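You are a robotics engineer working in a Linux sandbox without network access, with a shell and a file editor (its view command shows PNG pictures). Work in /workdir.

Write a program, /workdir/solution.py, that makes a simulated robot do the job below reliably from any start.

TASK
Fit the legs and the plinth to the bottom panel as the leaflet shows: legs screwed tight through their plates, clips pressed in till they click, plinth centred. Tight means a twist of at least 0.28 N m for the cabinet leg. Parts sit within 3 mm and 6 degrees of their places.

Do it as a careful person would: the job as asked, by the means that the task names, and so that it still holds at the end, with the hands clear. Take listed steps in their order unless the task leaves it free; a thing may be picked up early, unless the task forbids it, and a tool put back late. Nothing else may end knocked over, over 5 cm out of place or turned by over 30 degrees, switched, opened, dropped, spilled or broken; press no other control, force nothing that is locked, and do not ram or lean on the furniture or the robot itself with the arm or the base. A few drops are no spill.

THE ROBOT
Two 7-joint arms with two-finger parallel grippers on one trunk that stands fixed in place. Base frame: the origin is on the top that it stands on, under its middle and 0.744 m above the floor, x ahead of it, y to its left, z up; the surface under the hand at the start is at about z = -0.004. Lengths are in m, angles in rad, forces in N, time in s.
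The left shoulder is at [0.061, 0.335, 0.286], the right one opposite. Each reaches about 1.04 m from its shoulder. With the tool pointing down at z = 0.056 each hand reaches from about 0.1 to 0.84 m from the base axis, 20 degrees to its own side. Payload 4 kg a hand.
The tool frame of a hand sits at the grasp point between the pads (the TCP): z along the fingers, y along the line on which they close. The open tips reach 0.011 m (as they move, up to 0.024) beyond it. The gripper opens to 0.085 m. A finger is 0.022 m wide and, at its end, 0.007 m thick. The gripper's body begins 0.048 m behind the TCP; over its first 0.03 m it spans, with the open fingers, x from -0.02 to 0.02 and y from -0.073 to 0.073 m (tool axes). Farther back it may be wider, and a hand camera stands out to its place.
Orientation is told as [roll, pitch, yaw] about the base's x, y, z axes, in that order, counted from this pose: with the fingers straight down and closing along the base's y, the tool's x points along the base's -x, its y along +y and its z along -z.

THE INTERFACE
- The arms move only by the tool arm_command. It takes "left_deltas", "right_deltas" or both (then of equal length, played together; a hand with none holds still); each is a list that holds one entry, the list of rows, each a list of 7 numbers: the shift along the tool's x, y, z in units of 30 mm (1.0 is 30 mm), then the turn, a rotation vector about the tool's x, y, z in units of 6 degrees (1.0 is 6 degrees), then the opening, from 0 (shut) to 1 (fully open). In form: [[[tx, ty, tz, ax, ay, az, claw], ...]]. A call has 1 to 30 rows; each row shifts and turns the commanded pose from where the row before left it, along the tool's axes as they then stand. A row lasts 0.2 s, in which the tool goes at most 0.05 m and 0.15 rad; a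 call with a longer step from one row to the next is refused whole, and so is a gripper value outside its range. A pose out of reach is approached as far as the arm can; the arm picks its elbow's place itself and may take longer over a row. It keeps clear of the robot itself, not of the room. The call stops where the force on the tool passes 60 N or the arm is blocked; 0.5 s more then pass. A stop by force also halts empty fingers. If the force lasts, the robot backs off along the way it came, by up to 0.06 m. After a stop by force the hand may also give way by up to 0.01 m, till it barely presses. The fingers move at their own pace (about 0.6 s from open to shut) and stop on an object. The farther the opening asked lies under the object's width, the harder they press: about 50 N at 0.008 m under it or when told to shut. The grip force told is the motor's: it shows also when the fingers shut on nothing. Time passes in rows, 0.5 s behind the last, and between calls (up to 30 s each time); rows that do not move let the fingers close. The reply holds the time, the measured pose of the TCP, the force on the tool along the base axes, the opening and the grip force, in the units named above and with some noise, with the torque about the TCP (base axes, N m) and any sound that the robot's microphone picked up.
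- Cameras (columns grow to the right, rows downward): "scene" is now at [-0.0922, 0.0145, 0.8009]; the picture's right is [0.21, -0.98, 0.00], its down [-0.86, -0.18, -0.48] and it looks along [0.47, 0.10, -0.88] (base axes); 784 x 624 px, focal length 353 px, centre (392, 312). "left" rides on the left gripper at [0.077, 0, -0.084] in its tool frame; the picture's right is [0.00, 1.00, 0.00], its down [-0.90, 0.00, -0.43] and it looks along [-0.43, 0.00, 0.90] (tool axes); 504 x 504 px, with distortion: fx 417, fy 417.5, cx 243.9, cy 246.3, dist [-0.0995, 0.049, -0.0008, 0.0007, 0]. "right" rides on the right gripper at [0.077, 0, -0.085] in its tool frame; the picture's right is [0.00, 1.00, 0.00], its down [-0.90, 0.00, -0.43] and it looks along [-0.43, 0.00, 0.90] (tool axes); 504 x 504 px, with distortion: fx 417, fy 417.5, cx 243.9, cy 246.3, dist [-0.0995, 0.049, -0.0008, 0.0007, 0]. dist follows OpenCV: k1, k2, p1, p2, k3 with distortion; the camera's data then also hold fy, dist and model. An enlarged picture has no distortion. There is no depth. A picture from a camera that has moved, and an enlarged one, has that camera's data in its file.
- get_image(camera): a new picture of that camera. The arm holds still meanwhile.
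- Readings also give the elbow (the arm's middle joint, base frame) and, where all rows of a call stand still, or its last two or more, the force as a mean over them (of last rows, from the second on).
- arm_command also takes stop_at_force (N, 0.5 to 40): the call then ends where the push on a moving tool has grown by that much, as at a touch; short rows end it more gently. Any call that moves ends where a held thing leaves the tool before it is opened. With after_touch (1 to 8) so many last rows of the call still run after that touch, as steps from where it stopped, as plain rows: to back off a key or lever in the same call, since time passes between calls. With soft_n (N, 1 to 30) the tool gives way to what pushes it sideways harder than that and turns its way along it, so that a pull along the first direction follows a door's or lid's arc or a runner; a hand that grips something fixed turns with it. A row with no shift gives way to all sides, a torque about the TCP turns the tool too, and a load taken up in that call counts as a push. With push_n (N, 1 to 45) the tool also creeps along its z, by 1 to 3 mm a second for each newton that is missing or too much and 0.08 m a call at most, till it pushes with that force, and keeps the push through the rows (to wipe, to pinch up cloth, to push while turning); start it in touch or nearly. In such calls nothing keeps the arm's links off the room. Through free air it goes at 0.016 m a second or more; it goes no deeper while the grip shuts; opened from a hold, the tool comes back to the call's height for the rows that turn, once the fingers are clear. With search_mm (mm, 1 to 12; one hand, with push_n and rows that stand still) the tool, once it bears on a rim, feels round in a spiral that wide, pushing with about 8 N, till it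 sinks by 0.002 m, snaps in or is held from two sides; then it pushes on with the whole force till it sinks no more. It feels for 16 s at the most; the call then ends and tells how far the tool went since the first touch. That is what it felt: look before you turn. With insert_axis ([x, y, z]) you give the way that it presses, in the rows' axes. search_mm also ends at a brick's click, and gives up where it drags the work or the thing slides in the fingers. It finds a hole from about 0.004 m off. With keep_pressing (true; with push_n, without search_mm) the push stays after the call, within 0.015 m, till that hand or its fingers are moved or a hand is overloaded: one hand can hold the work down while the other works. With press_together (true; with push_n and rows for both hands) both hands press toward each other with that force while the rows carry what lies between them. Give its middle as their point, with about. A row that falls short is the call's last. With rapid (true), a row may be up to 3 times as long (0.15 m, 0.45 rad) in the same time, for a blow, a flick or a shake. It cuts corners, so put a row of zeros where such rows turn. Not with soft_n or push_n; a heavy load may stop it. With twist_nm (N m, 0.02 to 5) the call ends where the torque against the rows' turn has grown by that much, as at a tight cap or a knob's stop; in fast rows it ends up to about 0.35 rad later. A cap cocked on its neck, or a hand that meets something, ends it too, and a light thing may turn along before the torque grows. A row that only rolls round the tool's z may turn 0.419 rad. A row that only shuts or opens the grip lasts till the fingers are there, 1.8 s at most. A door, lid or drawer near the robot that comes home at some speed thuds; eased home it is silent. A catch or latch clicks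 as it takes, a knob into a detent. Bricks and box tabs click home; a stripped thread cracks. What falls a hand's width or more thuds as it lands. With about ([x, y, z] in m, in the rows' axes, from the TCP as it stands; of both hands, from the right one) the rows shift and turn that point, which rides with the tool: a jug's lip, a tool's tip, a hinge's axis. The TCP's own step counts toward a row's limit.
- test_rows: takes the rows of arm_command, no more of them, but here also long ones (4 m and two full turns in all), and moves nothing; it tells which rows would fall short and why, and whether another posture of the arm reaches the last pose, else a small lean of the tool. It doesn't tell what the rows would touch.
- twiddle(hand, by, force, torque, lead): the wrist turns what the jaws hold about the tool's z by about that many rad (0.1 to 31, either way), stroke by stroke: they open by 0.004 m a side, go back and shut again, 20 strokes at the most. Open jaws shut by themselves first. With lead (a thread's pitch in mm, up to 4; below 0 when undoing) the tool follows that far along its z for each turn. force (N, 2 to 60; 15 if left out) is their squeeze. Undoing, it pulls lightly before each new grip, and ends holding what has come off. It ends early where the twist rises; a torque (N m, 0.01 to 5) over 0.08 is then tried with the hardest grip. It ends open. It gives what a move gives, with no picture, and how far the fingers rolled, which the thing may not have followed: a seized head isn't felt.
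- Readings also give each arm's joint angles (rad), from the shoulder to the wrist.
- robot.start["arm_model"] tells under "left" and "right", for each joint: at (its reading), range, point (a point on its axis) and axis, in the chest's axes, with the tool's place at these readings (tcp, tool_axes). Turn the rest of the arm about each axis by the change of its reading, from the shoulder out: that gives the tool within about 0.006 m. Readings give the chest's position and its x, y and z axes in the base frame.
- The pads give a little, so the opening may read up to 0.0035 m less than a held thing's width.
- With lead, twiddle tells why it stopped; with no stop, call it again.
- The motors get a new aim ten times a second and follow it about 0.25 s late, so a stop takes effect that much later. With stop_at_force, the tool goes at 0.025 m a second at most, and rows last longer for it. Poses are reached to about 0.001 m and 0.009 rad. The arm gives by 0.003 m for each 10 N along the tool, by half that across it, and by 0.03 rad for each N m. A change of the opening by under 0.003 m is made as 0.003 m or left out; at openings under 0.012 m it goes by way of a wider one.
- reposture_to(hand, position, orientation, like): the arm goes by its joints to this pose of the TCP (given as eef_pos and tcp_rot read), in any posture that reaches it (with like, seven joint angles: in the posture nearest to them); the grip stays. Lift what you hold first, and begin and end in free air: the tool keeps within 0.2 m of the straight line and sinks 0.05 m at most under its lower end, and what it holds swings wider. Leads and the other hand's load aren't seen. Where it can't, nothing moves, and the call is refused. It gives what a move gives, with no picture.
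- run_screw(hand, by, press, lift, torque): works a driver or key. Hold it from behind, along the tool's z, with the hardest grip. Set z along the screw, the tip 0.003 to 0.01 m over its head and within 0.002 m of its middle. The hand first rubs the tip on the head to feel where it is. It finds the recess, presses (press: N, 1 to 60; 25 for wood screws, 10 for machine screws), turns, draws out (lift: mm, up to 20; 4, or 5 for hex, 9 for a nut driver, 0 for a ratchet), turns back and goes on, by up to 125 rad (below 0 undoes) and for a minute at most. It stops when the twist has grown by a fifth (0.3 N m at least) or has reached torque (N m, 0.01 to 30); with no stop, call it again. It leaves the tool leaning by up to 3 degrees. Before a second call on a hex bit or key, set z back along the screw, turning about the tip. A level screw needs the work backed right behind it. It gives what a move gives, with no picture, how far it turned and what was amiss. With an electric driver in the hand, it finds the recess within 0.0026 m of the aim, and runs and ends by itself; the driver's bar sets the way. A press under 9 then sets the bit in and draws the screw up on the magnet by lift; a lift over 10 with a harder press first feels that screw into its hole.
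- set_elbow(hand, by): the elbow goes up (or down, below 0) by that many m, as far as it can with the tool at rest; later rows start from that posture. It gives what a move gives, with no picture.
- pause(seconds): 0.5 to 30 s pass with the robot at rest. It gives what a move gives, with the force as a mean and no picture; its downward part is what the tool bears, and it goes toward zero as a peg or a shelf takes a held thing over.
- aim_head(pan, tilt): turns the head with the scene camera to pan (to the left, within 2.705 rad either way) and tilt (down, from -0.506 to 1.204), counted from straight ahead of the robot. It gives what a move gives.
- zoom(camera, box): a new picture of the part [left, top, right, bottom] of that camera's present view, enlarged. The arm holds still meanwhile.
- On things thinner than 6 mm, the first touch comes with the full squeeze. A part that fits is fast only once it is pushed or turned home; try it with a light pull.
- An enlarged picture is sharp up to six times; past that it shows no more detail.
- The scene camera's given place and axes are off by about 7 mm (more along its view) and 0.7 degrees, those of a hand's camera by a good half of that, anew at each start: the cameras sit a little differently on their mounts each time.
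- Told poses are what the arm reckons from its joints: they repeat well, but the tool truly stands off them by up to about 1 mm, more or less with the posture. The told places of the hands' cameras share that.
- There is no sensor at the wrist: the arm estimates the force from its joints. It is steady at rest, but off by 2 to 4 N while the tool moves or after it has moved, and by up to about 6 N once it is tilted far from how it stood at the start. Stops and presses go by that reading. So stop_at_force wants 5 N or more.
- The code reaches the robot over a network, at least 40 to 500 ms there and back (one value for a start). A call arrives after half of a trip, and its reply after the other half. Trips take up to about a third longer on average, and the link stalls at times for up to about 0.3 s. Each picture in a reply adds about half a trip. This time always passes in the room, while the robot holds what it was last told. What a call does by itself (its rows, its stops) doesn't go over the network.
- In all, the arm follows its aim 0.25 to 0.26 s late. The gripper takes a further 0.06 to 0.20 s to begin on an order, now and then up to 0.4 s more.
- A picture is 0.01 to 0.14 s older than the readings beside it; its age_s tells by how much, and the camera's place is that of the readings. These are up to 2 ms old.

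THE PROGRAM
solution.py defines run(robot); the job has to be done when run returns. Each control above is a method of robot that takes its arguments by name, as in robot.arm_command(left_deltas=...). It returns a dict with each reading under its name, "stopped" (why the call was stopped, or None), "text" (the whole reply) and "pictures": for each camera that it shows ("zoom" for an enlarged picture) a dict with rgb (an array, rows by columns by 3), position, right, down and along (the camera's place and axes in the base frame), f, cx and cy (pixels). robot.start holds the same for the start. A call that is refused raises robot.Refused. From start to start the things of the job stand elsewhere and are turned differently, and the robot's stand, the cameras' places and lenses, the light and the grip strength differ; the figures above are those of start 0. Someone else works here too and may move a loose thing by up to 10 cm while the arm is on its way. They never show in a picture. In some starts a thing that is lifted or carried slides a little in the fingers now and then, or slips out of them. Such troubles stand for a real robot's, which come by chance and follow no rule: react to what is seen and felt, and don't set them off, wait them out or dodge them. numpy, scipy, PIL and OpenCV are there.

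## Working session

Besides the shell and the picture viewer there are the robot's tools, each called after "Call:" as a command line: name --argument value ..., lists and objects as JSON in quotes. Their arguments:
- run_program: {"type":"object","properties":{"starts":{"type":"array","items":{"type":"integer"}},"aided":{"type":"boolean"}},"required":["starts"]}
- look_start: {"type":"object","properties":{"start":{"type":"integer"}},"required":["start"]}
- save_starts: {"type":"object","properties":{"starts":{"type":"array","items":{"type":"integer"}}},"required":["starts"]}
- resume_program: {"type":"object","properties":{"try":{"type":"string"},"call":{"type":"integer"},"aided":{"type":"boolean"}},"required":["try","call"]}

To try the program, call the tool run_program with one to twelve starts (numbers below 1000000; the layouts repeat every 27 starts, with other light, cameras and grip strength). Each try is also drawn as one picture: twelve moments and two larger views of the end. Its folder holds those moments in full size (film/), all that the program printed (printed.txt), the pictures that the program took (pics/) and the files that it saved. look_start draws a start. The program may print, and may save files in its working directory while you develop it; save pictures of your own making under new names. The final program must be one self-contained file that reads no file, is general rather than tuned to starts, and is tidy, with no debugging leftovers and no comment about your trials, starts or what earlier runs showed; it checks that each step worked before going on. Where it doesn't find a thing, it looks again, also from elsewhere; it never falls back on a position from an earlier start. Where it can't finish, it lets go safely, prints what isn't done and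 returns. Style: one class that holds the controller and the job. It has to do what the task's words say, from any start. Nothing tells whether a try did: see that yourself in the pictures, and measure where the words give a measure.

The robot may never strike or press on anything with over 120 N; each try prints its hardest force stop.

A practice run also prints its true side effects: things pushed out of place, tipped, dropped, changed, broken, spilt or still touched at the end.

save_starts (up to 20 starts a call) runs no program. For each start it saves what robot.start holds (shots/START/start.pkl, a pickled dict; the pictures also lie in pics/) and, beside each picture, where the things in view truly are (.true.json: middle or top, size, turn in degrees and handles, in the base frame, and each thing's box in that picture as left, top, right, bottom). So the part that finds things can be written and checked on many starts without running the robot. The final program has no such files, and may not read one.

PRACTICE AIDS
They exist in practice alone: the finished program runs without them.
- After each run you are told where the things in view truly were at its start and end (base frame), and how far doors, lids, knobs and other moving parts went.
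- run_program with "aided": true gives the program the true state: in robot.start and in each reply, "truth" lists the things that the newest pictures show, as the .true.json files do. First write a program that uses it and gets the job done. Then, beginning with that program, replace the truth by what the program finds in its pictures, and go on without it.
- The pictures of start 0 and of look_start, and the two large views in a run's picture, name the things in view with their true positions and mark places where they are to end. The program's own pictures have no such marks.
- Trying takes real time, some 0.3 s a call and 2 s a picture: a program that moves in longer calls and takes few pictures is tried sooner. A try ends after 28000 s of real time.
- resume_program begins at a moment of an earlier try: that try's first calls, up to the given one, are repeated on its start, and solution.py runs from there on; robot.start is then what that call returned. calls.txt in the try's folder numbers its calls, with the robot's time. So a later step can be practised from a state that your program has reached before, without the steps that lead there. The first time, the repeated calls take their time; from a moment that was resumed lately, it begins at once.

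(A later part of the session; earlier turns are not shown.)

```bash
cd /workdir && cat src/m_robot.py
```

```text
# ---------------------------------------------------------------- the robot and its job

FULL_OPENING = 0.085
HOVER = 0.075
PANEL_SHARE = 0.4
STEREO_STEPS = np.array([(0, 0, 0), (0.12, -0.07, 0), (-0.07, -0.12, 0)])
SWINGS = np.array([0, 0.3, -0.3, 0.65, -0.65])
FOLDS = [(-0.15, 0, 1.75, 0, 1.4), (0.15, 0, 1.2, 0, 1.7), (0.12, 0, 0.5, 0, 1.0), (0.45, 0, 0.7, 0, 1.7)]


class PlinthBaseJob:
    """Drives the two arms through the leaflet's steps. A step that goes wrong raises RuntimeError."""

    def __init__(self, robot):
        self.robot = robot
        self.state = dict(robot.start)
        chest = shift(self.state["chest position"])
        self.arm = {hand: make_arm(self.state["arm_model"][hand], chest) for hand in HANDS}
        self.opening = dict.fromkeys(HANDS, FULL_OPENING)
        self.held = dict.fromkeys(HANDS)
        self.first = {camera: make_view(picture) for camera, picture in self.state["pictures"].items()}
        self.told_mount = {hand: inverse(self.tool(hand)) @ self.first[hand].pose for hand in HANDS}
        self.mount = dict(self.told_mount)
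        self.bench = None
        self.top = 0.0
        self.heights = np.full(MAP_SIZE, TALLEST, np.float32)
        self.things = []
        self.panel = None
        self.mirages = []
        self.clicks = 0
        self.field = distance_field(self.heights)

    # ------------------------------------------------------------ readings and plain moves

    def call(self, name, **arguments):
        try:
            reply = getattr(self.robot, name)(**arguments)
        except self.robot.Refused as refusal:
            raise RuntimeError(f"{name} was refused: {refusal}") from None
        self.state.update(reply)
        self.clicks += any(word in str(reply.get("heard")) for word in ("snap", "click"))
        return reply

    def tool(self, hand):
        pose = shift(self.state[hand + "_eef_pos"])
        pose[:3, :3] = Rotation.from_euler("xyz", self.state[hand + "_tcp_rot"]).as_matrix()
        return pose @ FINGERS_DOWN

    def posture(self, hand):
        return np.array(self.state[hand + "_joint angles"])

    def gap(self, hand):
        return self.state[hand + "_opening"]

    def force(self, hand):
        return np.array(self.state[hand + "_force"])

    def play(self, hand, steps, **options):
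        """Play steps (poses, each in the frame of the one before) as rows; returns why they were stopped, if so."""
        claw = min(self.opening[hand] / FULL_OPENING, 1.0)
        rows = [[*map(float, place_of(step) / 0.03), *map(float, turn_of(step) / np.radians(6)), float(claw)]
                for step in steps]
        for first in range(0, len(rows), 30):
            reply = self.call("arm_command", **{hand + "_deltas": [rows[first:first + 30]]}, **options)
            if reply["stopped"]:
                return reply["stopped"]
        return None

    def line(self, hand, goal, pace=0.04, **options):
        """Go straight to a tool pose, by at most pace a row."""
        start = self.tool(hand)
        change = inverse(start) @ goal
        count = int(max(length(place_of(change)) / pace, length(turn_of(change)) / 0.13)) + 1
        share = np.linspace(0, 1, count + 1)
        poses = shift(share[:, None] * place_of(change)) @ turn(turn_of(change), share)
        return self.play(hand, inverse(poses[:-1]) @ poses[1:], **options)

    def glide(self, hand, goal, pace=0.04):
        """A straight move through free air."""
        stopped = self.line(hand, goal, pace)
        if stopped:
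            raise RuntimeError(stopped)

    def grip(self, hand, opening):
        self.opening[hand] = min(opening, FULL_OPENING)
        self.play(hand, [np.eye(4)])

    # ------------------------------------------------------------ keeping clear

    def map_obstacles(self, without=None):
        heights = self.heights.copy()
        for part in self.things:
            if part is not without:
                stamp(heights, SHAPES[part.kind], shift(-self.top * Z) @ part.pose)
        self.field = distance_field(heights)

    def moving_balls(self, hand, postures, balls):
        places, tools = forward(self.arm[hand], postures)
        return np.concatenate([link_balls(places), carried_balls(balls, tools)], 1)

    def body_balls(self, hand):
        return self.moving_balls(hand, self.posture(hand)[None], hand_balls(self.gap(hand)))[0]

    def load_balls(self, hand):
        """Balls in the tool's frame for the hand as it is now, with what it holds."""
        balls, held = hand_balls(self.gap(hand)), self.held[hand]
        if held is None:
            return balls
        skin = apply(held.pose, SHAPES[held.kind].skin[:60])
        return np.vstack([balls, np.c_[skin, np.full(len(skin), 0.015 if held.kind == "plinth" else 0.005)]])

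    def room_gap(self, balls):
        """For each set of balls (n, m, 4) the least gap to the wall, the mast and the things on the bench."""
        things = field_gap(self.field, balls - [0, 0, self.top, 0])
        wall = self.bench.back - 0.015 - balls[..., :3] @ self.bench.way - balls[..., 3]
        over = balls[..., 2] - self.top - balls[..., 3]
        over = np.where(balls[..., 3] < 0.0045, (over - 0.001) * 10, over)
        return np.minimum(np.minimum(np.minimum(things, wall), over).min(1), ball_gap(balls, MAST_BALLS))

    def hand_gap(self, balls, poses):
        balls = carried_balls(balls, poses)
        columns = np.vstack([column_balls(arm) for arm in self.arm.values()])
        return np.minimum(self.room_gap(balls), ball_gap(balls, columns))

    def arm_gap(self, hand, postures, balls=None):
        """The least gap that the arm keeps in each posture; with balls, also the hand, and to the other arm."""
        other = other_hand(hand)
        places, tools = forward(self.arm[hand], postures)
        links = link_balls(places)
        wrist = np.c_[places[:, 5], np.full(len(places), 0.13)][:, None]
        gap = np.minimum(self.room_gap(links[:, 1:]),
                         ball_gap(np.concatenate([links, wrist], 1), column_balls(self.arm[other], 0.4)))
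        if balls is None:
            return gap
        moving = np.concatenate([links, carried_balls(balls, tools)], 1)
        return np.minimum(np.minimum(gap, self.hand_gap(balls, tools)), ball_gap(moving, self.body_balls(other)) - 0.02)

    def best_posture(self, hand, paths, start):
        """For tool paths (n, k, 4, 4): the posture to begin each in, and its cost (infinite where there is none)."""
        count, stops = paths.shape[:2]
        poses = np.broadcast_to(paths[:, None], (count, len(SWINGS), stops, 4, 4)).reshape(-1, 4, 4)
        angles, room = solve_posture(self.arm[hand], poses, np.tile(np.repeat(SWINGS, stops), count))
        angles, room = angles.reshape(-1, stops, 7), room.reshape(-1, stops).min(1)
        fine = (room > 0.03) & (np.abs(np.diff(angles, axis=1)).max((1, 2), initial=0) < 1.0)
        cost = np.full(len(angles), np.inf)
        if fine.any():
            gap = self.arm_gap(hand, angles[fine].reshape(-1, 7)).reshape(-1, stops).min(1)
            straight_wrist = (0.35 - np.abs(angles[fine, :, 5]).min(1)).clip(0)
            cost[fine] = (np.where(gap > 0.012, 0, np.inf) + 6 * (0.25 - room[fine]).clip(0) + 3 * straight_wrist
                          + (0 if start is None else 0.25 * np.abs(angles[fine, 0] - start).max(1)))
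        cost = cost.reshape(count, -1) + np.abs(SWINGS)
        best = cost.argmin(1)
        return angles.reshape(count, -1, stops, 7)[np.arange(count), best, 0], cost.min(1)

    def route(self, hand, goal):
        """Postures that lead to the goal by clear, straight joint moves; none if there is no way."""
        arm, start, balls = self.arm[hand], self.posture(hand), self.load_balls(hand)
        random = np.random.default_rng(0)
        nodes = [start, goal]
        for end in (start, goal):
            for height in (0.06, 0.14, 0.25, 0.36):
                raised = shift(height * Z) @ forward(arm, end[None])[1]
                options = solve_posture(arm, np.repeat(raised, len(SWINGS), 0), SWINGS)[0]
                nodes.append(options[length(options - end).argmin()])
        for share in random.uniform(0, 1, 120):
            node = start + (goal - start) * (share + random.normal(0, 0.25, 7)).clip(0, 1)
            nodes.append(node + random.normal([0, -0.4, 0, 0, 0, 0, 0], [0.3, 0.3, 0.1, 0.35, 0.3, 0.4, 0.1]))
        nodes = np.array(nodes).clip(arm.low + 0.01, arm.high - 0.01)
        gaps = self.arm_gap(hand, nodes, balls)
        if gaps[1] < 0:
            return []
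        keep = (gaps > 0.03) | (np.arange(len(nodes)) < 2)
        nodes, gaps = nodes[keep], gaps[keep]
        apart = np.abs(nodes[:, None] - nodes[None])
        costs, cleared = apart.max(2) + 0.1 * apart.sum(2) + 0.4, set()
        for _ in range(400):
            before = dijkstra(costs, indices=0, return_predecessors=True)[1]
            if before[1] < 0:
                break
            chain = [1]
            while chain[0] != 0:
                chain.insert(0, before[chain[0]])
            for a, b in zip(chain, chain[1:]):
                if (a, b) not in cleared:
                    way = np.linspace(nodes[a], nodes[b], int(apart[a, b].max() / 0.04) + 3)
                    gone = np.linspace(0, apart[a, b].max(), len(way))
                    wanted = np.minimum(gaps[a] + 0.04 * gone, gaps[b] + 0.04 * gone[::-1]).clip(None, 0.024) - 0.004
                    if (self.arm_gap(hand, way, balls) < wanted).any():
                        costs[a, b] = costs[b, a] = np.inf
                        break
                    cleared.add((a, b))
            else:
                return list(nodes[chain[1:]])
        return []

    def swing_to(self, hand, goal):
        """A straight joint move, in halves wherever the tool would stray far from a straight line."""
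        start = self.posture(hand)
        poses = forward(self.arm[hand], np.linspace(start, goal, 21))[1]
        path = place_of(poses)
        stray = length(path - np.linspace(path[0], path[-1], 21)).max()
        if stray > 0.16 or path[:, 2].min() < path[[0, -1], 2].min() - 0.035:
            self.swing_to(hand, (start + goal) / 2)
            self.swing_to(hand, goal)
            return
        angles = Rotation.from_matrix((poses[-1] @ FINGERS_DOWN)[:3, :3]).as_euler("xyz")
        reply = self.call("reposture_to", hand=hand, position=path[-1].tolist(), orientation=angles.tolist(),
                          like=goal.tolist())
        if reply["stopped"]:
            raise RuntimeError(reply["stopped"])

    def travel(self, hand, goal):
        nodes = self.route(hand, goal)
        for node in nodes:
            self.swing_to(hand, node)
        return bool(nodes)

    def make_room(self, hand, wanted):
        """Fold the arm away from the balls, with as little travel as will do."""
        arm, now = self.arm[hand], self.posture(hand)
        options = np.array([[bearing, *fold, 0] for bearing in np.arange(-2.8, 2.9, 0.2) for fold in FOLDS]) * arm.sense
        options[:, 6] = now[6].clip(-2.5, 2.5)
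        balls = self.load_balls(hand)
        options = np.vstack([now, options[self.arm_gap(hand, options, balls) > 0.035]])
        apart = ball_gap(self.moving_balls(hand, options, balls[balls[:, 3] > 0.01]), wanted[wanted[:, 3] > 0.01])
        cost = np.abs(options - now).max(1) + 12 * (0.2 - apart).clip(0)
        for goal in options[np.argsort(cost)[:6]]:
            if np.abs(goal - now).max() < 0.1 or self.travel(hand, goal):
                return

    def go(self, hand, goal):
        """Bring the arm to a posture; the other one gives way first if it stands anywhere near."""
        moving = self.moving_balls(hand, np.linspace(self.posture(hand), goal, 12), self.load_balls(hand))
        gaps = ball_gap(moving, self.body_balls(other_hand(hand)))
        if gaps[3:].min() < 0.05 or gaps[-1] < 0.14:
            self.make_room(other_hand(hand), np.vstack(moving))
        if not self.travel(hand, goal):
            raise RuntimeError(f"no clear way for the {hand} arm")

    # ------------------------------------------------------------ looking

    def robot_balls(self, camera):
        """The balls of the robot that may hide something from a camera, but for those of its own hand."""
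        balls = [MAST_BALLS[:-1] if camera == "scene" else MAST_BALLS]
        for hand in HANDS:
            links = link_balls(forward(self.arm[hand], self.posture(hand)[None])[0])[0]
            balls += [column_balls(self.arm[hand]), links if hand == camera else self.body_balls(hand)]
        return np.vstack(balls)

    def look(self, camera, points=None):
        """A picture, enlarged round the points if there are any, with what the robot hides marked blind."""
        size = self.first[camera].size
        low, high = np.zeros(2), size
        if points is not None:
            lens = SimpleNamespace(pose=self.tool(camera) @ self.mount[camera], f=0.98 * self.first[camera].f,
                                   centre=self.first[camera].centre)
            pixels = project(lens, points).clip(0, size)
            side = min(max(np.ptp(pixels, axis=0).max() + 30, 110), size.min())
            low = ((pixels.min(0) + pixels.max(0) - side) / 2).clip(0, size - side)
            high = low + side
        picture = self.call("zoom", camera=camera, box=[int(v) for v in (*low, *high)])["pictures"]["zoom"]
        if camera == "scene":
            view = make_view(picture)
        else:
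            view = make_view(picture, inverse(self.told_mount[camera]) @ self.mount[camera])
            view.tool = view.pose @ inverse(self.mount[camera])
            for corners in finger_blocks(self.gap(camera)):
                hide(view, apply(view.tool, corners))
        hide_balls(view, self.robot_balls(camera))
        return view

    def calibrate(self, hand):
        """Find how the hand's camera truly sits, from where it sees the finger pads."""
        self.grip(hand, 0.06)
        pads, tool = make_pads(self.gap(hand)), self.tool(hand)
        view = self.look(hand)
        view.blind[:] = 0
        index, _, normals, _ = drawn_edges(pads, view.tool, view)
        shifts = grid(0.012, 0.012, 0.016, step=0.0012) @ view.pose[:3, :3].T
        scores = score_shifts(edge_maps(scaled(view.colour, 0.4)), 0.4, view, apply(view.tool, pads.edge[index]),
                              direction_layers(normals), shifts)
        slack = np.diag([0.004 ** -2] * 3 + [0.015 ** -2] * 3)
        fits = [fit_pose(pads, guess, [view], (2, 1.5, 1, 0.7, 0.7), slack)
                for guess in shift(shifts[np.argsort(-scores)[:8]]) @ view.tool]
        pose = max(fits, key=lambda fit: fit[1])[0]
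        self.mount[hand] = inverse(pose) @ view.pose
        views = [self.look(hand, apply(tool, corners)) for corners in pads.pieces]
        for view in views:
            view.blind[:] = 0
        pose, share = fit_pose(pads, views[0].tool, views, (0.8, 0.6, 0.4, 0.3, 0.25, 0.25), slack)
        self.mount[hand] = inverse(pose) @ views[0].pose
        self.grip(hand, FULL_OPENING)
        return share

    def find_wall(self):
        views = []
        for pan in (-0.9, 0.0, 0.9):
            self.call("aim_head", pan=pan, tilt=1.15)
            views.append(self.look("scene"))
        self.bench = find_bench(views)

    def find_viewpoint(self, target, distance, hands=HANDS):
        """The hand and posture that put a camera most nearly over the target, with room to shift about."""
        leans = [(0, 0)] + list(itertools.product((0.2, 0.4, 0.65), np.arange(8) * np.pi / 4))
        lean, bearing, roll = np.array([(*pair, r) for pair in leans for r in np.arange(12) * np.pi / 6]).T
        cameras = (shift(target) @ turn(Z, bearing) @ turn(Y, lean) @ turn(Z, roll - bearing) @ shift(distance * Z)
                   @ turn(X, np.pi - 0.08))
        sight = target + np.linspace(0.15, 1, 12)[:, None] * (place_of(cameras) - target)[:, None]
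        sight = np.concatenate([sight, np.full(sight.shape[:2] + (1,), 0.02)], -1)
        fixed = np.vstack([MAST_BALLS] + [column_balls(arm) for arm in self.arm.values()])
        hidden = (np.minimum(field_gap(self.field, sight[:, 2:] - [0, 0, self.top, 0]).min(1), ball_gap(sight, fixed)) < 0)
        options = []
        for hand in hands:
            paths = cameras[:, None] @ shift(STEREO_STEPS * distance) @ inverse(self.mount[hand])
            gap = self.hand_gap(hand_balls(FULL_OPENING), paths.reshape(-1, 4, 4)).reshape(len(paths), -1).min(1)
            clear = np.flatnonzero(gap > 0.02)
            if len(clear):
                postures, cost = self.best_posture(hand, paths[clear], self.posture(hand))
                cost += 2 * lean[clear] + 5 * hidden[clear] + length(target - self.arm[hand].points[0])
                options.append((cost.min(), hand, postures[cost.argmin()]))
        cost, hand, posture = min(options, key=lambda option: option[0], default=(np.inf, None, None))
        if cost == np.inf:
            raise RuntimeError("no camera can be brought over that place")
        return hand, posture

    def scan(self, target, distance):
        hand, posture = self.find_viewpoint(target, distance)
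        self.go(hand, posture)
        if self.opening[hand] < FULL_OPENING and self.held[hand] is None:
            self.grip(hand, FULL_OPENING)
        camera = self.tool(hand) @ self.mount[hand]
        views = [self.look(hand)]
        for step in STEREO_STEPS[1:] * distance:
            self.glide(hand, camera @ shift(step) @ inverse(self.mount[hand]))
            views.append(self.look(hand))
        prepare(views)
        return views

    def survey(self, centre, half, distance):
        """Scan the bench on either side of a point, each time where the most is still unseen."""
        spots = grid(half, 0.35, 0, step=0.025) @ [self.bench.along, self.bench.way, Z]
        spots += (centre @ self.bench.along) * self.bench.along + (self.bench.back - 0.385) * self.bench.way
        nearness = np.exp(-(length(spots[:, None] - spots) / (0.4 * distance)) ** 4)
        unseen, target = np.ones(len(spots)), centre
        while (nearness @ unseen).max() > 80 * distance ** 2:
            target = spots[(nearness @ unseen * (1 - 0.3 * length(spots - target))).argmax()]
            unseen[length(spots - target) < 0.08] = 0
            nearness[length(spots - target) < 0.1] = 0
            try:
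                views = self.scan(target + 0.03 * Z, distance)
            except RuntimeError:
                continue
            unseen[in_sight(views[0], project(views[0], spots), 12)] = 0
            yield views
```

```bash
cd /workdir && cat src/c_vision.py src/d_room.py
```

```text
# ---------------------------------------------------------------- pictures

def make_view(picture, correction=np.eye(4)):
    """A picture with its camera's pose, and its colours as brightness, redness and yellowness."""
    pose = shift(picture["position"])
    pose[:3, :3] = Rotation.from_matrix(np.c_[picture["right"], picture["down"], picture["along"]]).as_matrix()
    mix = np.array([[0.3, 0.4, 0.3], [1, -1, 0], [0, 1, -1]], np.float32)
    colour = cv2.transform(np.log(np.asarray(picture["rgb"], np.float32) + 10), mix)
    soft = cv2.GaussianBlur(colour, (0, 0), 0.7) * np.float32([0.9, 1.5, 1.1])
    return SimpleNamespace(rgb=picture["rgb"], colour=colour, soft=soft, pose=pose @ correction, f=picture["f"],
                           centre=np.array([picture["cx"], picture["cy"]]) - 0.5,
                           size=np.array(colour.shape[1::-1]), blind=np.zeros(colour.shape[:2], np.uint8))


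def project(view, points):
    local = (points - view.pose[:3, 3]) @ view.pose[:3, :3]
    return local[..., :2] / np.maximum(local[..., 2:], 1e-3) * view.f + view.centre


def back_project(view, pixels, height):
    """Where the rays through the pixels meet the level plane at that height."""
    flat = (np.asarray(pixels, float) - view.centre) / view.f
    rays = np.concatenate([flat, np.ones_like(flat[..., :1])], -1) @ view.pose[:3, :3].T
    eye = view.pose[:3, 3]
    return eye + rays * ((height - eye[2]) / np.minimum(rays[..., 2], -1e-3))[..., None]


def in_sight(view, pixels, border=2):
    ok = ((pixels > border) & (pixels < view.size - 1 - border)).all(-1)
    index = np.where(ok[..., None], pixels, 0).round().astype(int)
    return ok & (view.blind[index[..., 1], index[..., 0]] == 0)


def hide(view, corners):
    """Mark the part of the picture that a convex body hides."""
    local = apply(inverse(view.pose), corners)
    pixels = local[:, :2] / np.maximum(local[:, 2], 0.05 * length(local))[:, None] * view.f + view.centre
    cv2.fillConvexPoly(view.blind, cv2.convexHull(pixels.round().astype(np.int32)), 1)


def hide_balls(view, balls):
    ring = lathe([(1, 0)], sides=16)
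    for ball in balls:
        sight = ball[:3] - place_of(view.pose)
        if sight @ view.pose[:3, 2] > 0.3 * length(sight) and length(sight) > 1.2 * ball[3]:
            across = unit(np.cross(sight, view.pose[:3, 0]))
            axes = np.array([across, np.cross(unit(sight), across), unit(sight)])
            hide(view, ball[:3] + (1.08 * ball[3] + 0.004) * ring @ axes)


def sample(image, pixels):
    pixels = np.asarray(pixels, np.float32)
    return cv2.remap(image, pixels, None, cv2.INTER_LINEAR, borderMode=cv2.BORDER_REPLICATE)


def visible_edges(shape, eye):
    """The numbers of the edge points that an eye (in the shape's frame) sees."""
    sight = eye - shape.edge
    front1, front2 = (sight * shape.n1).sum(1) > 0, (sight * shape.n2).sum(1) > 0
    index = np.flatnonzero((front1 != front2) | (front1 & shape.sharp))
    return index[~crossed(shape.solids, shape.edge[index], eye)]


def drawn_edges(shape, pose, view):
    """The shape's edge points in a picture: numbers, pixels, normals, and whether they are on the outline."""
    eye = place_of(inverse(pose) @ view.pose)
    index = visible_edges(shape, eye)
    index = index[in_sight(view, project(view, apply(pose, shape.edge[index])))]
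    points = shape.edge[index]
    pixels = project(view, apply(pose, points))
    along = unit(project(view, apply(pose, points + 0.1 * shape.along[index])) - pixels)
    sight = unit(points - eye)
    side = 4e-4 * unit(np.cross(sight, shape.along[index]))
    outline = ~(crossed(shape.solids, points + side + 0.4 * sight, eye)
                & crossed(shape.solids, points - side + 0.4 * sight, eye))
    return index, pixels, along[:, ::-1] * [1, -1], outline


def find_edges(image, pixels, normals, reach):
    """For each pixel the offset along its normal to the best sharp edge within reach, and that edge's contrast."""
    steps = np.arange(-int(reach / 0.5) - 7, int(reach / 0.5) + 8) * 0.6
    line = pixels[:, None] + steps[:, None] * normals[:, None]
    aside = (normals[:, ::-1] * [1, -1])[:, None]
    profile = sum(sample(image, line + k * aside) for k in (-2.4, -0.8, 0.8, 2.4)) / 4
    change = profile[:, 4:] - profile[:, :-4]
    around = ((change[:, 8:] + change[:, :-8]) * unit(change[:, 4:-4])).sum(2) / 2
    size, steps = length(change[:, 4:-4]), steps[7:-7]
    peak = (size[:, 1:-1] >= size[:, :-2]) & (size[:, 1:-1] >= size[:, 2:])
    contrast = peak * (size - around.clip(0) - 0.025).clip(0)[:, 1:-1]
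    rows, best = np.arange(len(pixels)), (contrast / (contrast + 0.15) * np.exp(-(steps / reach) ** 2)).argmax(1)
    a, b, c = (size[rows, best + k] for k in range(3))
    return steps[best] + 0.3 * ((a - c) / np.minimum(a - 2 * b + c, -1e-9)).clip(-1, 1), contrast[rows, best]


def fit_pose(shape, pose, views, spans=(4, 3, 2, 1.2, 0.8, 0.6), slack=None):
    """Draw the shape's edges on to those in the pictures, looking as far as the spans (mm) say.

    slack is the 6x6 stiffness that ties the pose (shift and turn in its own frame) to the first guess.
    Returns the pose and the share of the edges that were found in place.
    """
    guess = pose
    slack = np.diag([0.02 ** -2] * 3 + [0.4 ** -2] * 3) if slack is None else slack
    share = 0.0
    for span in np.array(spans) * 1e-3:
        off = inverse(guess) @ pose
        matrix, vector = slack.copy(), -slack @ np.r_[place_of(off), turn_of(off)]
        found = total = 0.0
        for view in views:
            index, pixels, normals, outline = drawn_edges(shape, pose, view)
            if len(index) < 8:
                continue
            points = shape.edge[index]
            scale = view.f / length(apply(pose, points) - place_of(view.pose)).mean()
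            reach = max(span * scale, 2.5)
            offset, contrast = find_edges(view.soft, pixels, normals, reach)
            worth = np.where(outline, 1.0, 0.5)
            trust = contrast ** 2 / (contrast ** 2 + 0.04 ** 2) / (1 + (offset / (0.4 * reach)) ** 2) ** 2
            moves = [np.broadcast_to(axis, points.shape) for axis in np.eye(3)] + [np.cross(axis, points) for axis in np.eye(3)]
            slopes = np.stack([((project(view, apply(pose, points + 1e-5 * move)) - pixels) * normals).sum(1) * 1e5
                               for move in moves], 1)
            weighted = slopes.T * worth * trust / reach ** 2
            matrix += weighted @ slopes
            vector += weighted @ offset
            found, total = found + worth @ trust, total + worth.sum()
        if total == 0:
            return guess, 0.0
        step = np.linalg.solve(matrix, vector)
        pose, share = pose @ shift(step[:3]) @ turn(step[3:]), found / total
    return pose, share


def scaled(image, zoom):
    return cv2.resize(image, None, fx=zoom, fy=zoom, interpolation=cv2.INTER_AREA)


def edge_maps(image):
    """For eight directions, how near each pixel is to an edge across it."""
    image = (image - 0.8 * cv2.GaussianBlur(image, (0, 0), 2)) * np.float32([1.3, 2.2, 1.6])
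    across, down = (cv2.Sobel(image, cv2.CV_32F, k, 1 - k, scale=0.25) for k in (1, 0))
    cosine, sine = (across ** 2 - down ** 2).sum(2), (2 * across * down).sum(2)
    power = np.hypot(cosine, sine) + 1e-9
    maps = []
    for angle in np.arange(8) * np.pi / 4:
        agree = ((cosine * np.cos(angle) + sine * np.sin(angle)) / power).clip(0) ** 2
        spread = cv2.dilate((agree * power / (power + 0.12 ** 2)).astype(np.float32), np.ones((3, 3)))
        maps.append(cv2.GaussianBlur(spread, (0, 0), 0.8))
    return np.array(maps)


def score_shifts(maps, zoom, view, points, layers, shifts):
    """For each shift of the points, the mean of the maps' values under them."""
    pixels = (project(view, points.astype(np.float32) + shifts[:, None].astype(np.float32)) + 0.5) * zoom
    column, row = np.moveaxis(pixels.astype(int), -1, 0)
    return maps[layers, row.clip(0, maps.shape[1] - 1), column.clip(0, maps.shape[2] - 1)].mean(1)


def direction_layers(normals):
    return np.round(heading(normals) * 8 / np.pi).astype(int) % 8


def grid(*spans, step):
    """Shifts in steps, up to each span either way."""
    return block(*[np.arange(-(span // step), span // step + 1) * step for span in spans])


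# ---------------------------------------------------------------- the room

BENCH_DEPTH = 0.8
TALLEST = 0.28
LEAFLET_SLOPE = 1.9
CELL = 0.0025
MAP_CORNER = np.array([-0.5, -1.25])
MAP_SIZE = (680, 1000)
LEVELS = np.array([6, 10, 14, 16, 19, 22, 25, 28, 32, 36, 40, 44, 52, 64, 82, 92, 104, 125, 155, 195, 240, 280]) * 1e-3


def cell_of(points):
    index = np.floor((points[..., :2] - MAP_CORNER) / CELL).astype(int).clip(0, np.subtract(MAP_SIZE, 1))
    return index[..., 0], index[..., 1]


def cells_round(low, high):
    """The slices of the height map that cover a box, and the middles of their cells."""
    (i0, j0), (i1, j1) = cell_of(low), cell_of(high)
    return np.s_[i0:i1 + 1, j0:j1 + 1], (np.moveaxis(np.mgrid[i0:i1 + 1, j0:j1 + 1], 0, -1) + 0.5) * CELL + MAP_CORNER


def stamp(heights, shape, pose):
    """Raise the height map to the top of a shape."""
    for corners, planes in zip(shape.pieces, shape.solids):
        corners, planes = apply(pose, corners), planes @ inverse(pose)
        box, middles = cells_round(corners.min(0), corners.max(0))
        rate = np.where(np.abs(planes[:, 2]) < 1e-6, 1e-6, planes[:, 2])
        at = -(middles @ planes[:, :2].T + planes[:, 3]) / rate
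        top, bottom = at[..., rate > 0].min(-1), at[..., rate < 0].max(-1)
        heights[box] = np.maximum(heights[box], np.where(top >= bottom, top, 0))


def distance_field(heights):
    """For each cell and level, how far (mm) it is to the nearest thing that stands so high."""
    limits = (LEVELS + np.r_[0.003, LEVELS[:-1]]) / 2
    slices = [cv2.convertScaleAbs(cv2.distanceTransform((heights < limit).astype(np.uint8), cv2.DIST_L2, 5).clip(0, 100),
                                  alpha=CELL * 1e3) for limit in limits]
    return cv2.merge(slices)


def field_gap(field, balls):
    """The gap between each ball, its height counted from the bench, and the things in the height map."""
    aside = (field[cell_of(balls)].astype(np.float32) * 1e-3 - CELL / 2).clip(0)
    above = (balls[..., 2:3] - LEVELS).astype(np.float32).clip(0)
    return np.sqrt((aside ** 2 + above ** 2).min(-1)) - balls[..., 3]


def find_bench(views):
    """The bench is a reddish strip: the way toward the wall, and how far along it its two edges lie."""
    cell = 0.006
    xs, ys = np.meshgrid(np.arange(-0.6, 1.3, cell), np.arange(-1.3, 1.3, cell), indexing="ij")
    ground = np.stack([xs, ys, 0 * xs], -1)
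    slope, count = np.zeros(xs.shape + (2,)), np.zeros(xs.shape)
    for view in views:
        pixels = project(view, ground)
        seen = cv2.erode(in_sight(view, pixels).astype(np.uint8), np.ones((7, 7))) > 0
        warmth = cv2.GaussianBlur(sample(cv2.GaussianBlur(view.colour, (0, 0), 1), pixels) @ [0, 1, 0.25], (0, 0), 1)
        slope += np.stack(np.gradient(warmth), -1) * seen[..., None]
        count += seen
    slope /= np.maximum(count, 1)[..., None]
    strong = length(slope) > 0.006
    spots, rising, weight = ground[strong], unit(slope[strong]), np.minimum(length(slope[strong]) / 0.02, 1)
    marks = np.arange(-0.5, 1.0, cell)
    options = []
    for angle in np.radians(np.arange(-80, 80, 0.5)):
        way = np.array([np.cos(angle), np.sin(angle), 0])
        agree = rising @ way[:2]
        votes = np.histogram(spots @ way, marks, weights=weight * np.sign(agree) * (np.abs(agree) > 0.95))[0]
        votes = np.convolve(votes, [1, 2, 3, 2, 1], "same")
        middle = marks[:-1] + cell / 2
        depth = middle[None] - middle[:, None]
        score = np.sqrt(votes.clip(0))[:, None] + np.sqrt((-votes).clip(0))[None]
        score *= (np.abs(depth - BENCH_DEPTH) < 0.035) & (middle[:, None] < 0.05)
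        front, back = np.unravel_index(score.argmax(), score.shape)
        options.append((score.max(), angle, middle[front], middle[back]))
    _, angle, front, back = max(options)
    return SimpleNamespace(way=turn(Z, angle)[:3, 0], along=turn(Z, angle)[:3, 1], front=front, back=back)


def smooth_costs(costs, image):
    """Semi-global matching: each pixel's costs, plus those of the cheapest ways to it along its row and column."""
    total = np.zeros_like(costs)
    for order, step in itertools.product(((0, 1, 2), (1, 0, 2)), (1, -1)):
        lines, sums, shades = (array.transpose(order)[::step] for array in (costs, total, image))
        jumps = (30 + 330 * np.exp(-length(np.diff(shades, axis=0)) / 0.05)).astype(np.int16)[..., None]
        way = lines[0].copy()
        for line, result, jump in zip(lines[1:], sums[1:], jumps):
            way -= way.min(1, keepdims=True)
            near = cv2.erode(way, np.ones((1, 3), np.uint8))
            way = line + np.minimum(np.minimum(way, near + 14), jump)
            result += way
    return total


def stereo_heights(views, levels):
    """For each pixel of the first view, at half size: the level where the views agree best, and if that is sure."""
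    def warp(view, height):
        lens = np.array([[view.f, 0, view.centre[0] - 0.5], [0, view.f, view.centre[1] - 0.5], [0, 0, 2]])
        return lens @ (inverse(view.pose) @ shift(height * Z))[:3, [0, 1, 3]]

    def features(view):
        small = scaled(cv2.GaussianBlur(view.colour, (0, 0), 1.0), 0.5)
        slopes = [cv2.Sobel(small[..., 0], cv2.CV_32F, k, 1 - k, scale=0.25) for k in (1, 0)]
        blind = cv2.dilate(view.blind, np.ones((5, 5)))[::2, ::2] > 0
        layers = [12 * slope / (np.abs(slope) + 0.025) + 40 * slope for slope in slopes] + [90 * small[..., 1], 50 * small[..., 2]]
        return small, np.where(blind[..., None], np.float32(1e4), cv2.merge(layers))

    (image, first), *others = map(features, views)
    costs, shared = [], []
    for height in levels:
        back = np.linalg.inv(warp(views[0], height))
        apart = np.array([cv2.transform(cv2.absdiff(first, cv2.warpPerspective(
            layers, warp(view, height) @ back, first.shape[1::-1], flags=cv2.INTER_LINEAR | cv2.WARP_INVERSE_MAP,
            borderValue=(1e4,) * 4)), np.ones((1, 4))) for view, (_, layers) in zip(views[1:], others)])
        valid = (apart < 500) & (first[..., 0] < 500)
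        apart = np.where(valid, np.minimum(apart, 36), np.float32(9))
        costs.append(cv2.blur(apart.min(0) + apart.mean(0), (3, 3)).astype(np.int16))
        shared.append(valid.any(0))
    costs = np.stack(costs, -1)
    best = cv2.medianBlur(smooth_costs(costs, image).argmin(2).astype(np.uint8), 3)
    rows, columns = np.indices(best.shape)
    sure = np.array(shared)[best, rows, columns] & shared[0] & (cv2.blur(costs[rows, columns, best], (5, 5)) < 36)
    rough = cv2.morphologyEx(image[..., 0], cv2.MORPH_GRADIENT, np.ones((3, 3))) > 0.12
    rough = cv2.dilate((rough & sure).astype(np.uint8), np.ones((7, 7))) > 0
    sure &= cv2.filterSpeckles(np.where(sure, best.astype(np.int16), -9), -9, 40, 2)[0] >= 0
    return levels[best], sure, rough


def scan_points(views, bench):
    """The points of the surfaces that three views from near one another show."""
    eye = place_of(views[0].pose)[2]
    levels = eye - 1 / np.arange(1 / (eye + 0.022), 1 / max(eye - TALLEST, 0.45 * eye), 0.012 / eye)
    heights, sure, rough = stereo_heights(views, levels)
    pixels = np.moveaxis(np.indices(heights.shape)[::-1], 0, -1) * 2 + 0.5
    depth = back_project(views[0], pixels, 0) @ bench.way
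    sure &= (depth > bench.front + 0.01) & (rough | (depth < bench.back - 0.03))
    return back_project(views[0], pixels, heights)[sure]


def height_map(points, bench, things):
    """How high each cell is filled by other than the known things; a wide unseen area counts as high."""
    heights = np.full(MAP_SIZE, -1, np.float32)
    np.maximum.at(heights, cell_of(points), np.where(points[:, 2] > 0.024, points[:, 2], 0))
    away, nearest = distance_transform_edt(heights < 0, CELL, return_indices=True)
    heights = cv2.medianBlur(heights[tuple(nearest)], 5)
    modelled = np.zeros_like(heights)
    for thing in things:
        stamp(modelled, SHAPES[thing.kind], shift(0.03 * Z) @ thing.pose)
    heights[heights < cv2.dilate(modelled, np.ones((21, 21)))] = 0
    middles = cells_round(-9 * (X + Y), 9 * (X + Y))[1]
    depth, along = middles @ bench.way[:2], middles @ bench.along[:2]
    _, labels, sizes, _ = cv2.connectedComponentsWithStats((heights > 0).astype(np.uint8))
    heights[sizes[labels, cv2.CC_STAT_AREA] * CELL ** 2 < 0.004] = 0
    for label in np.unique(labels[(np.abs(heights - 0.09) < 0.02) & (depth > bench.back - 0.22)]):
        # A leaflet leans on toward the wall, also where its top was out of sight.
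        face = (labels == label) & (heights > 0.04) & (heights < 0.12)
        foot = np.median((depth - heights / LEAFLET_SLOPE)[face & (depth < np.percentile(depth[face], 10) + 0.07)])
        first, last = np.percentile(along[face], (0.5, 99.5))
        wedge = (along > first - 0.01) & (along < last + 0.01)
        heights = np.maximum(heights, wedge * (depth - foot + 0.008) * LEAFLET_SLOPE)
    return (np.maximum(heights, 3 * (away - 0.07)).clip(0, TALLEST) * (depth > bench.front)).astype(np.float32)
```

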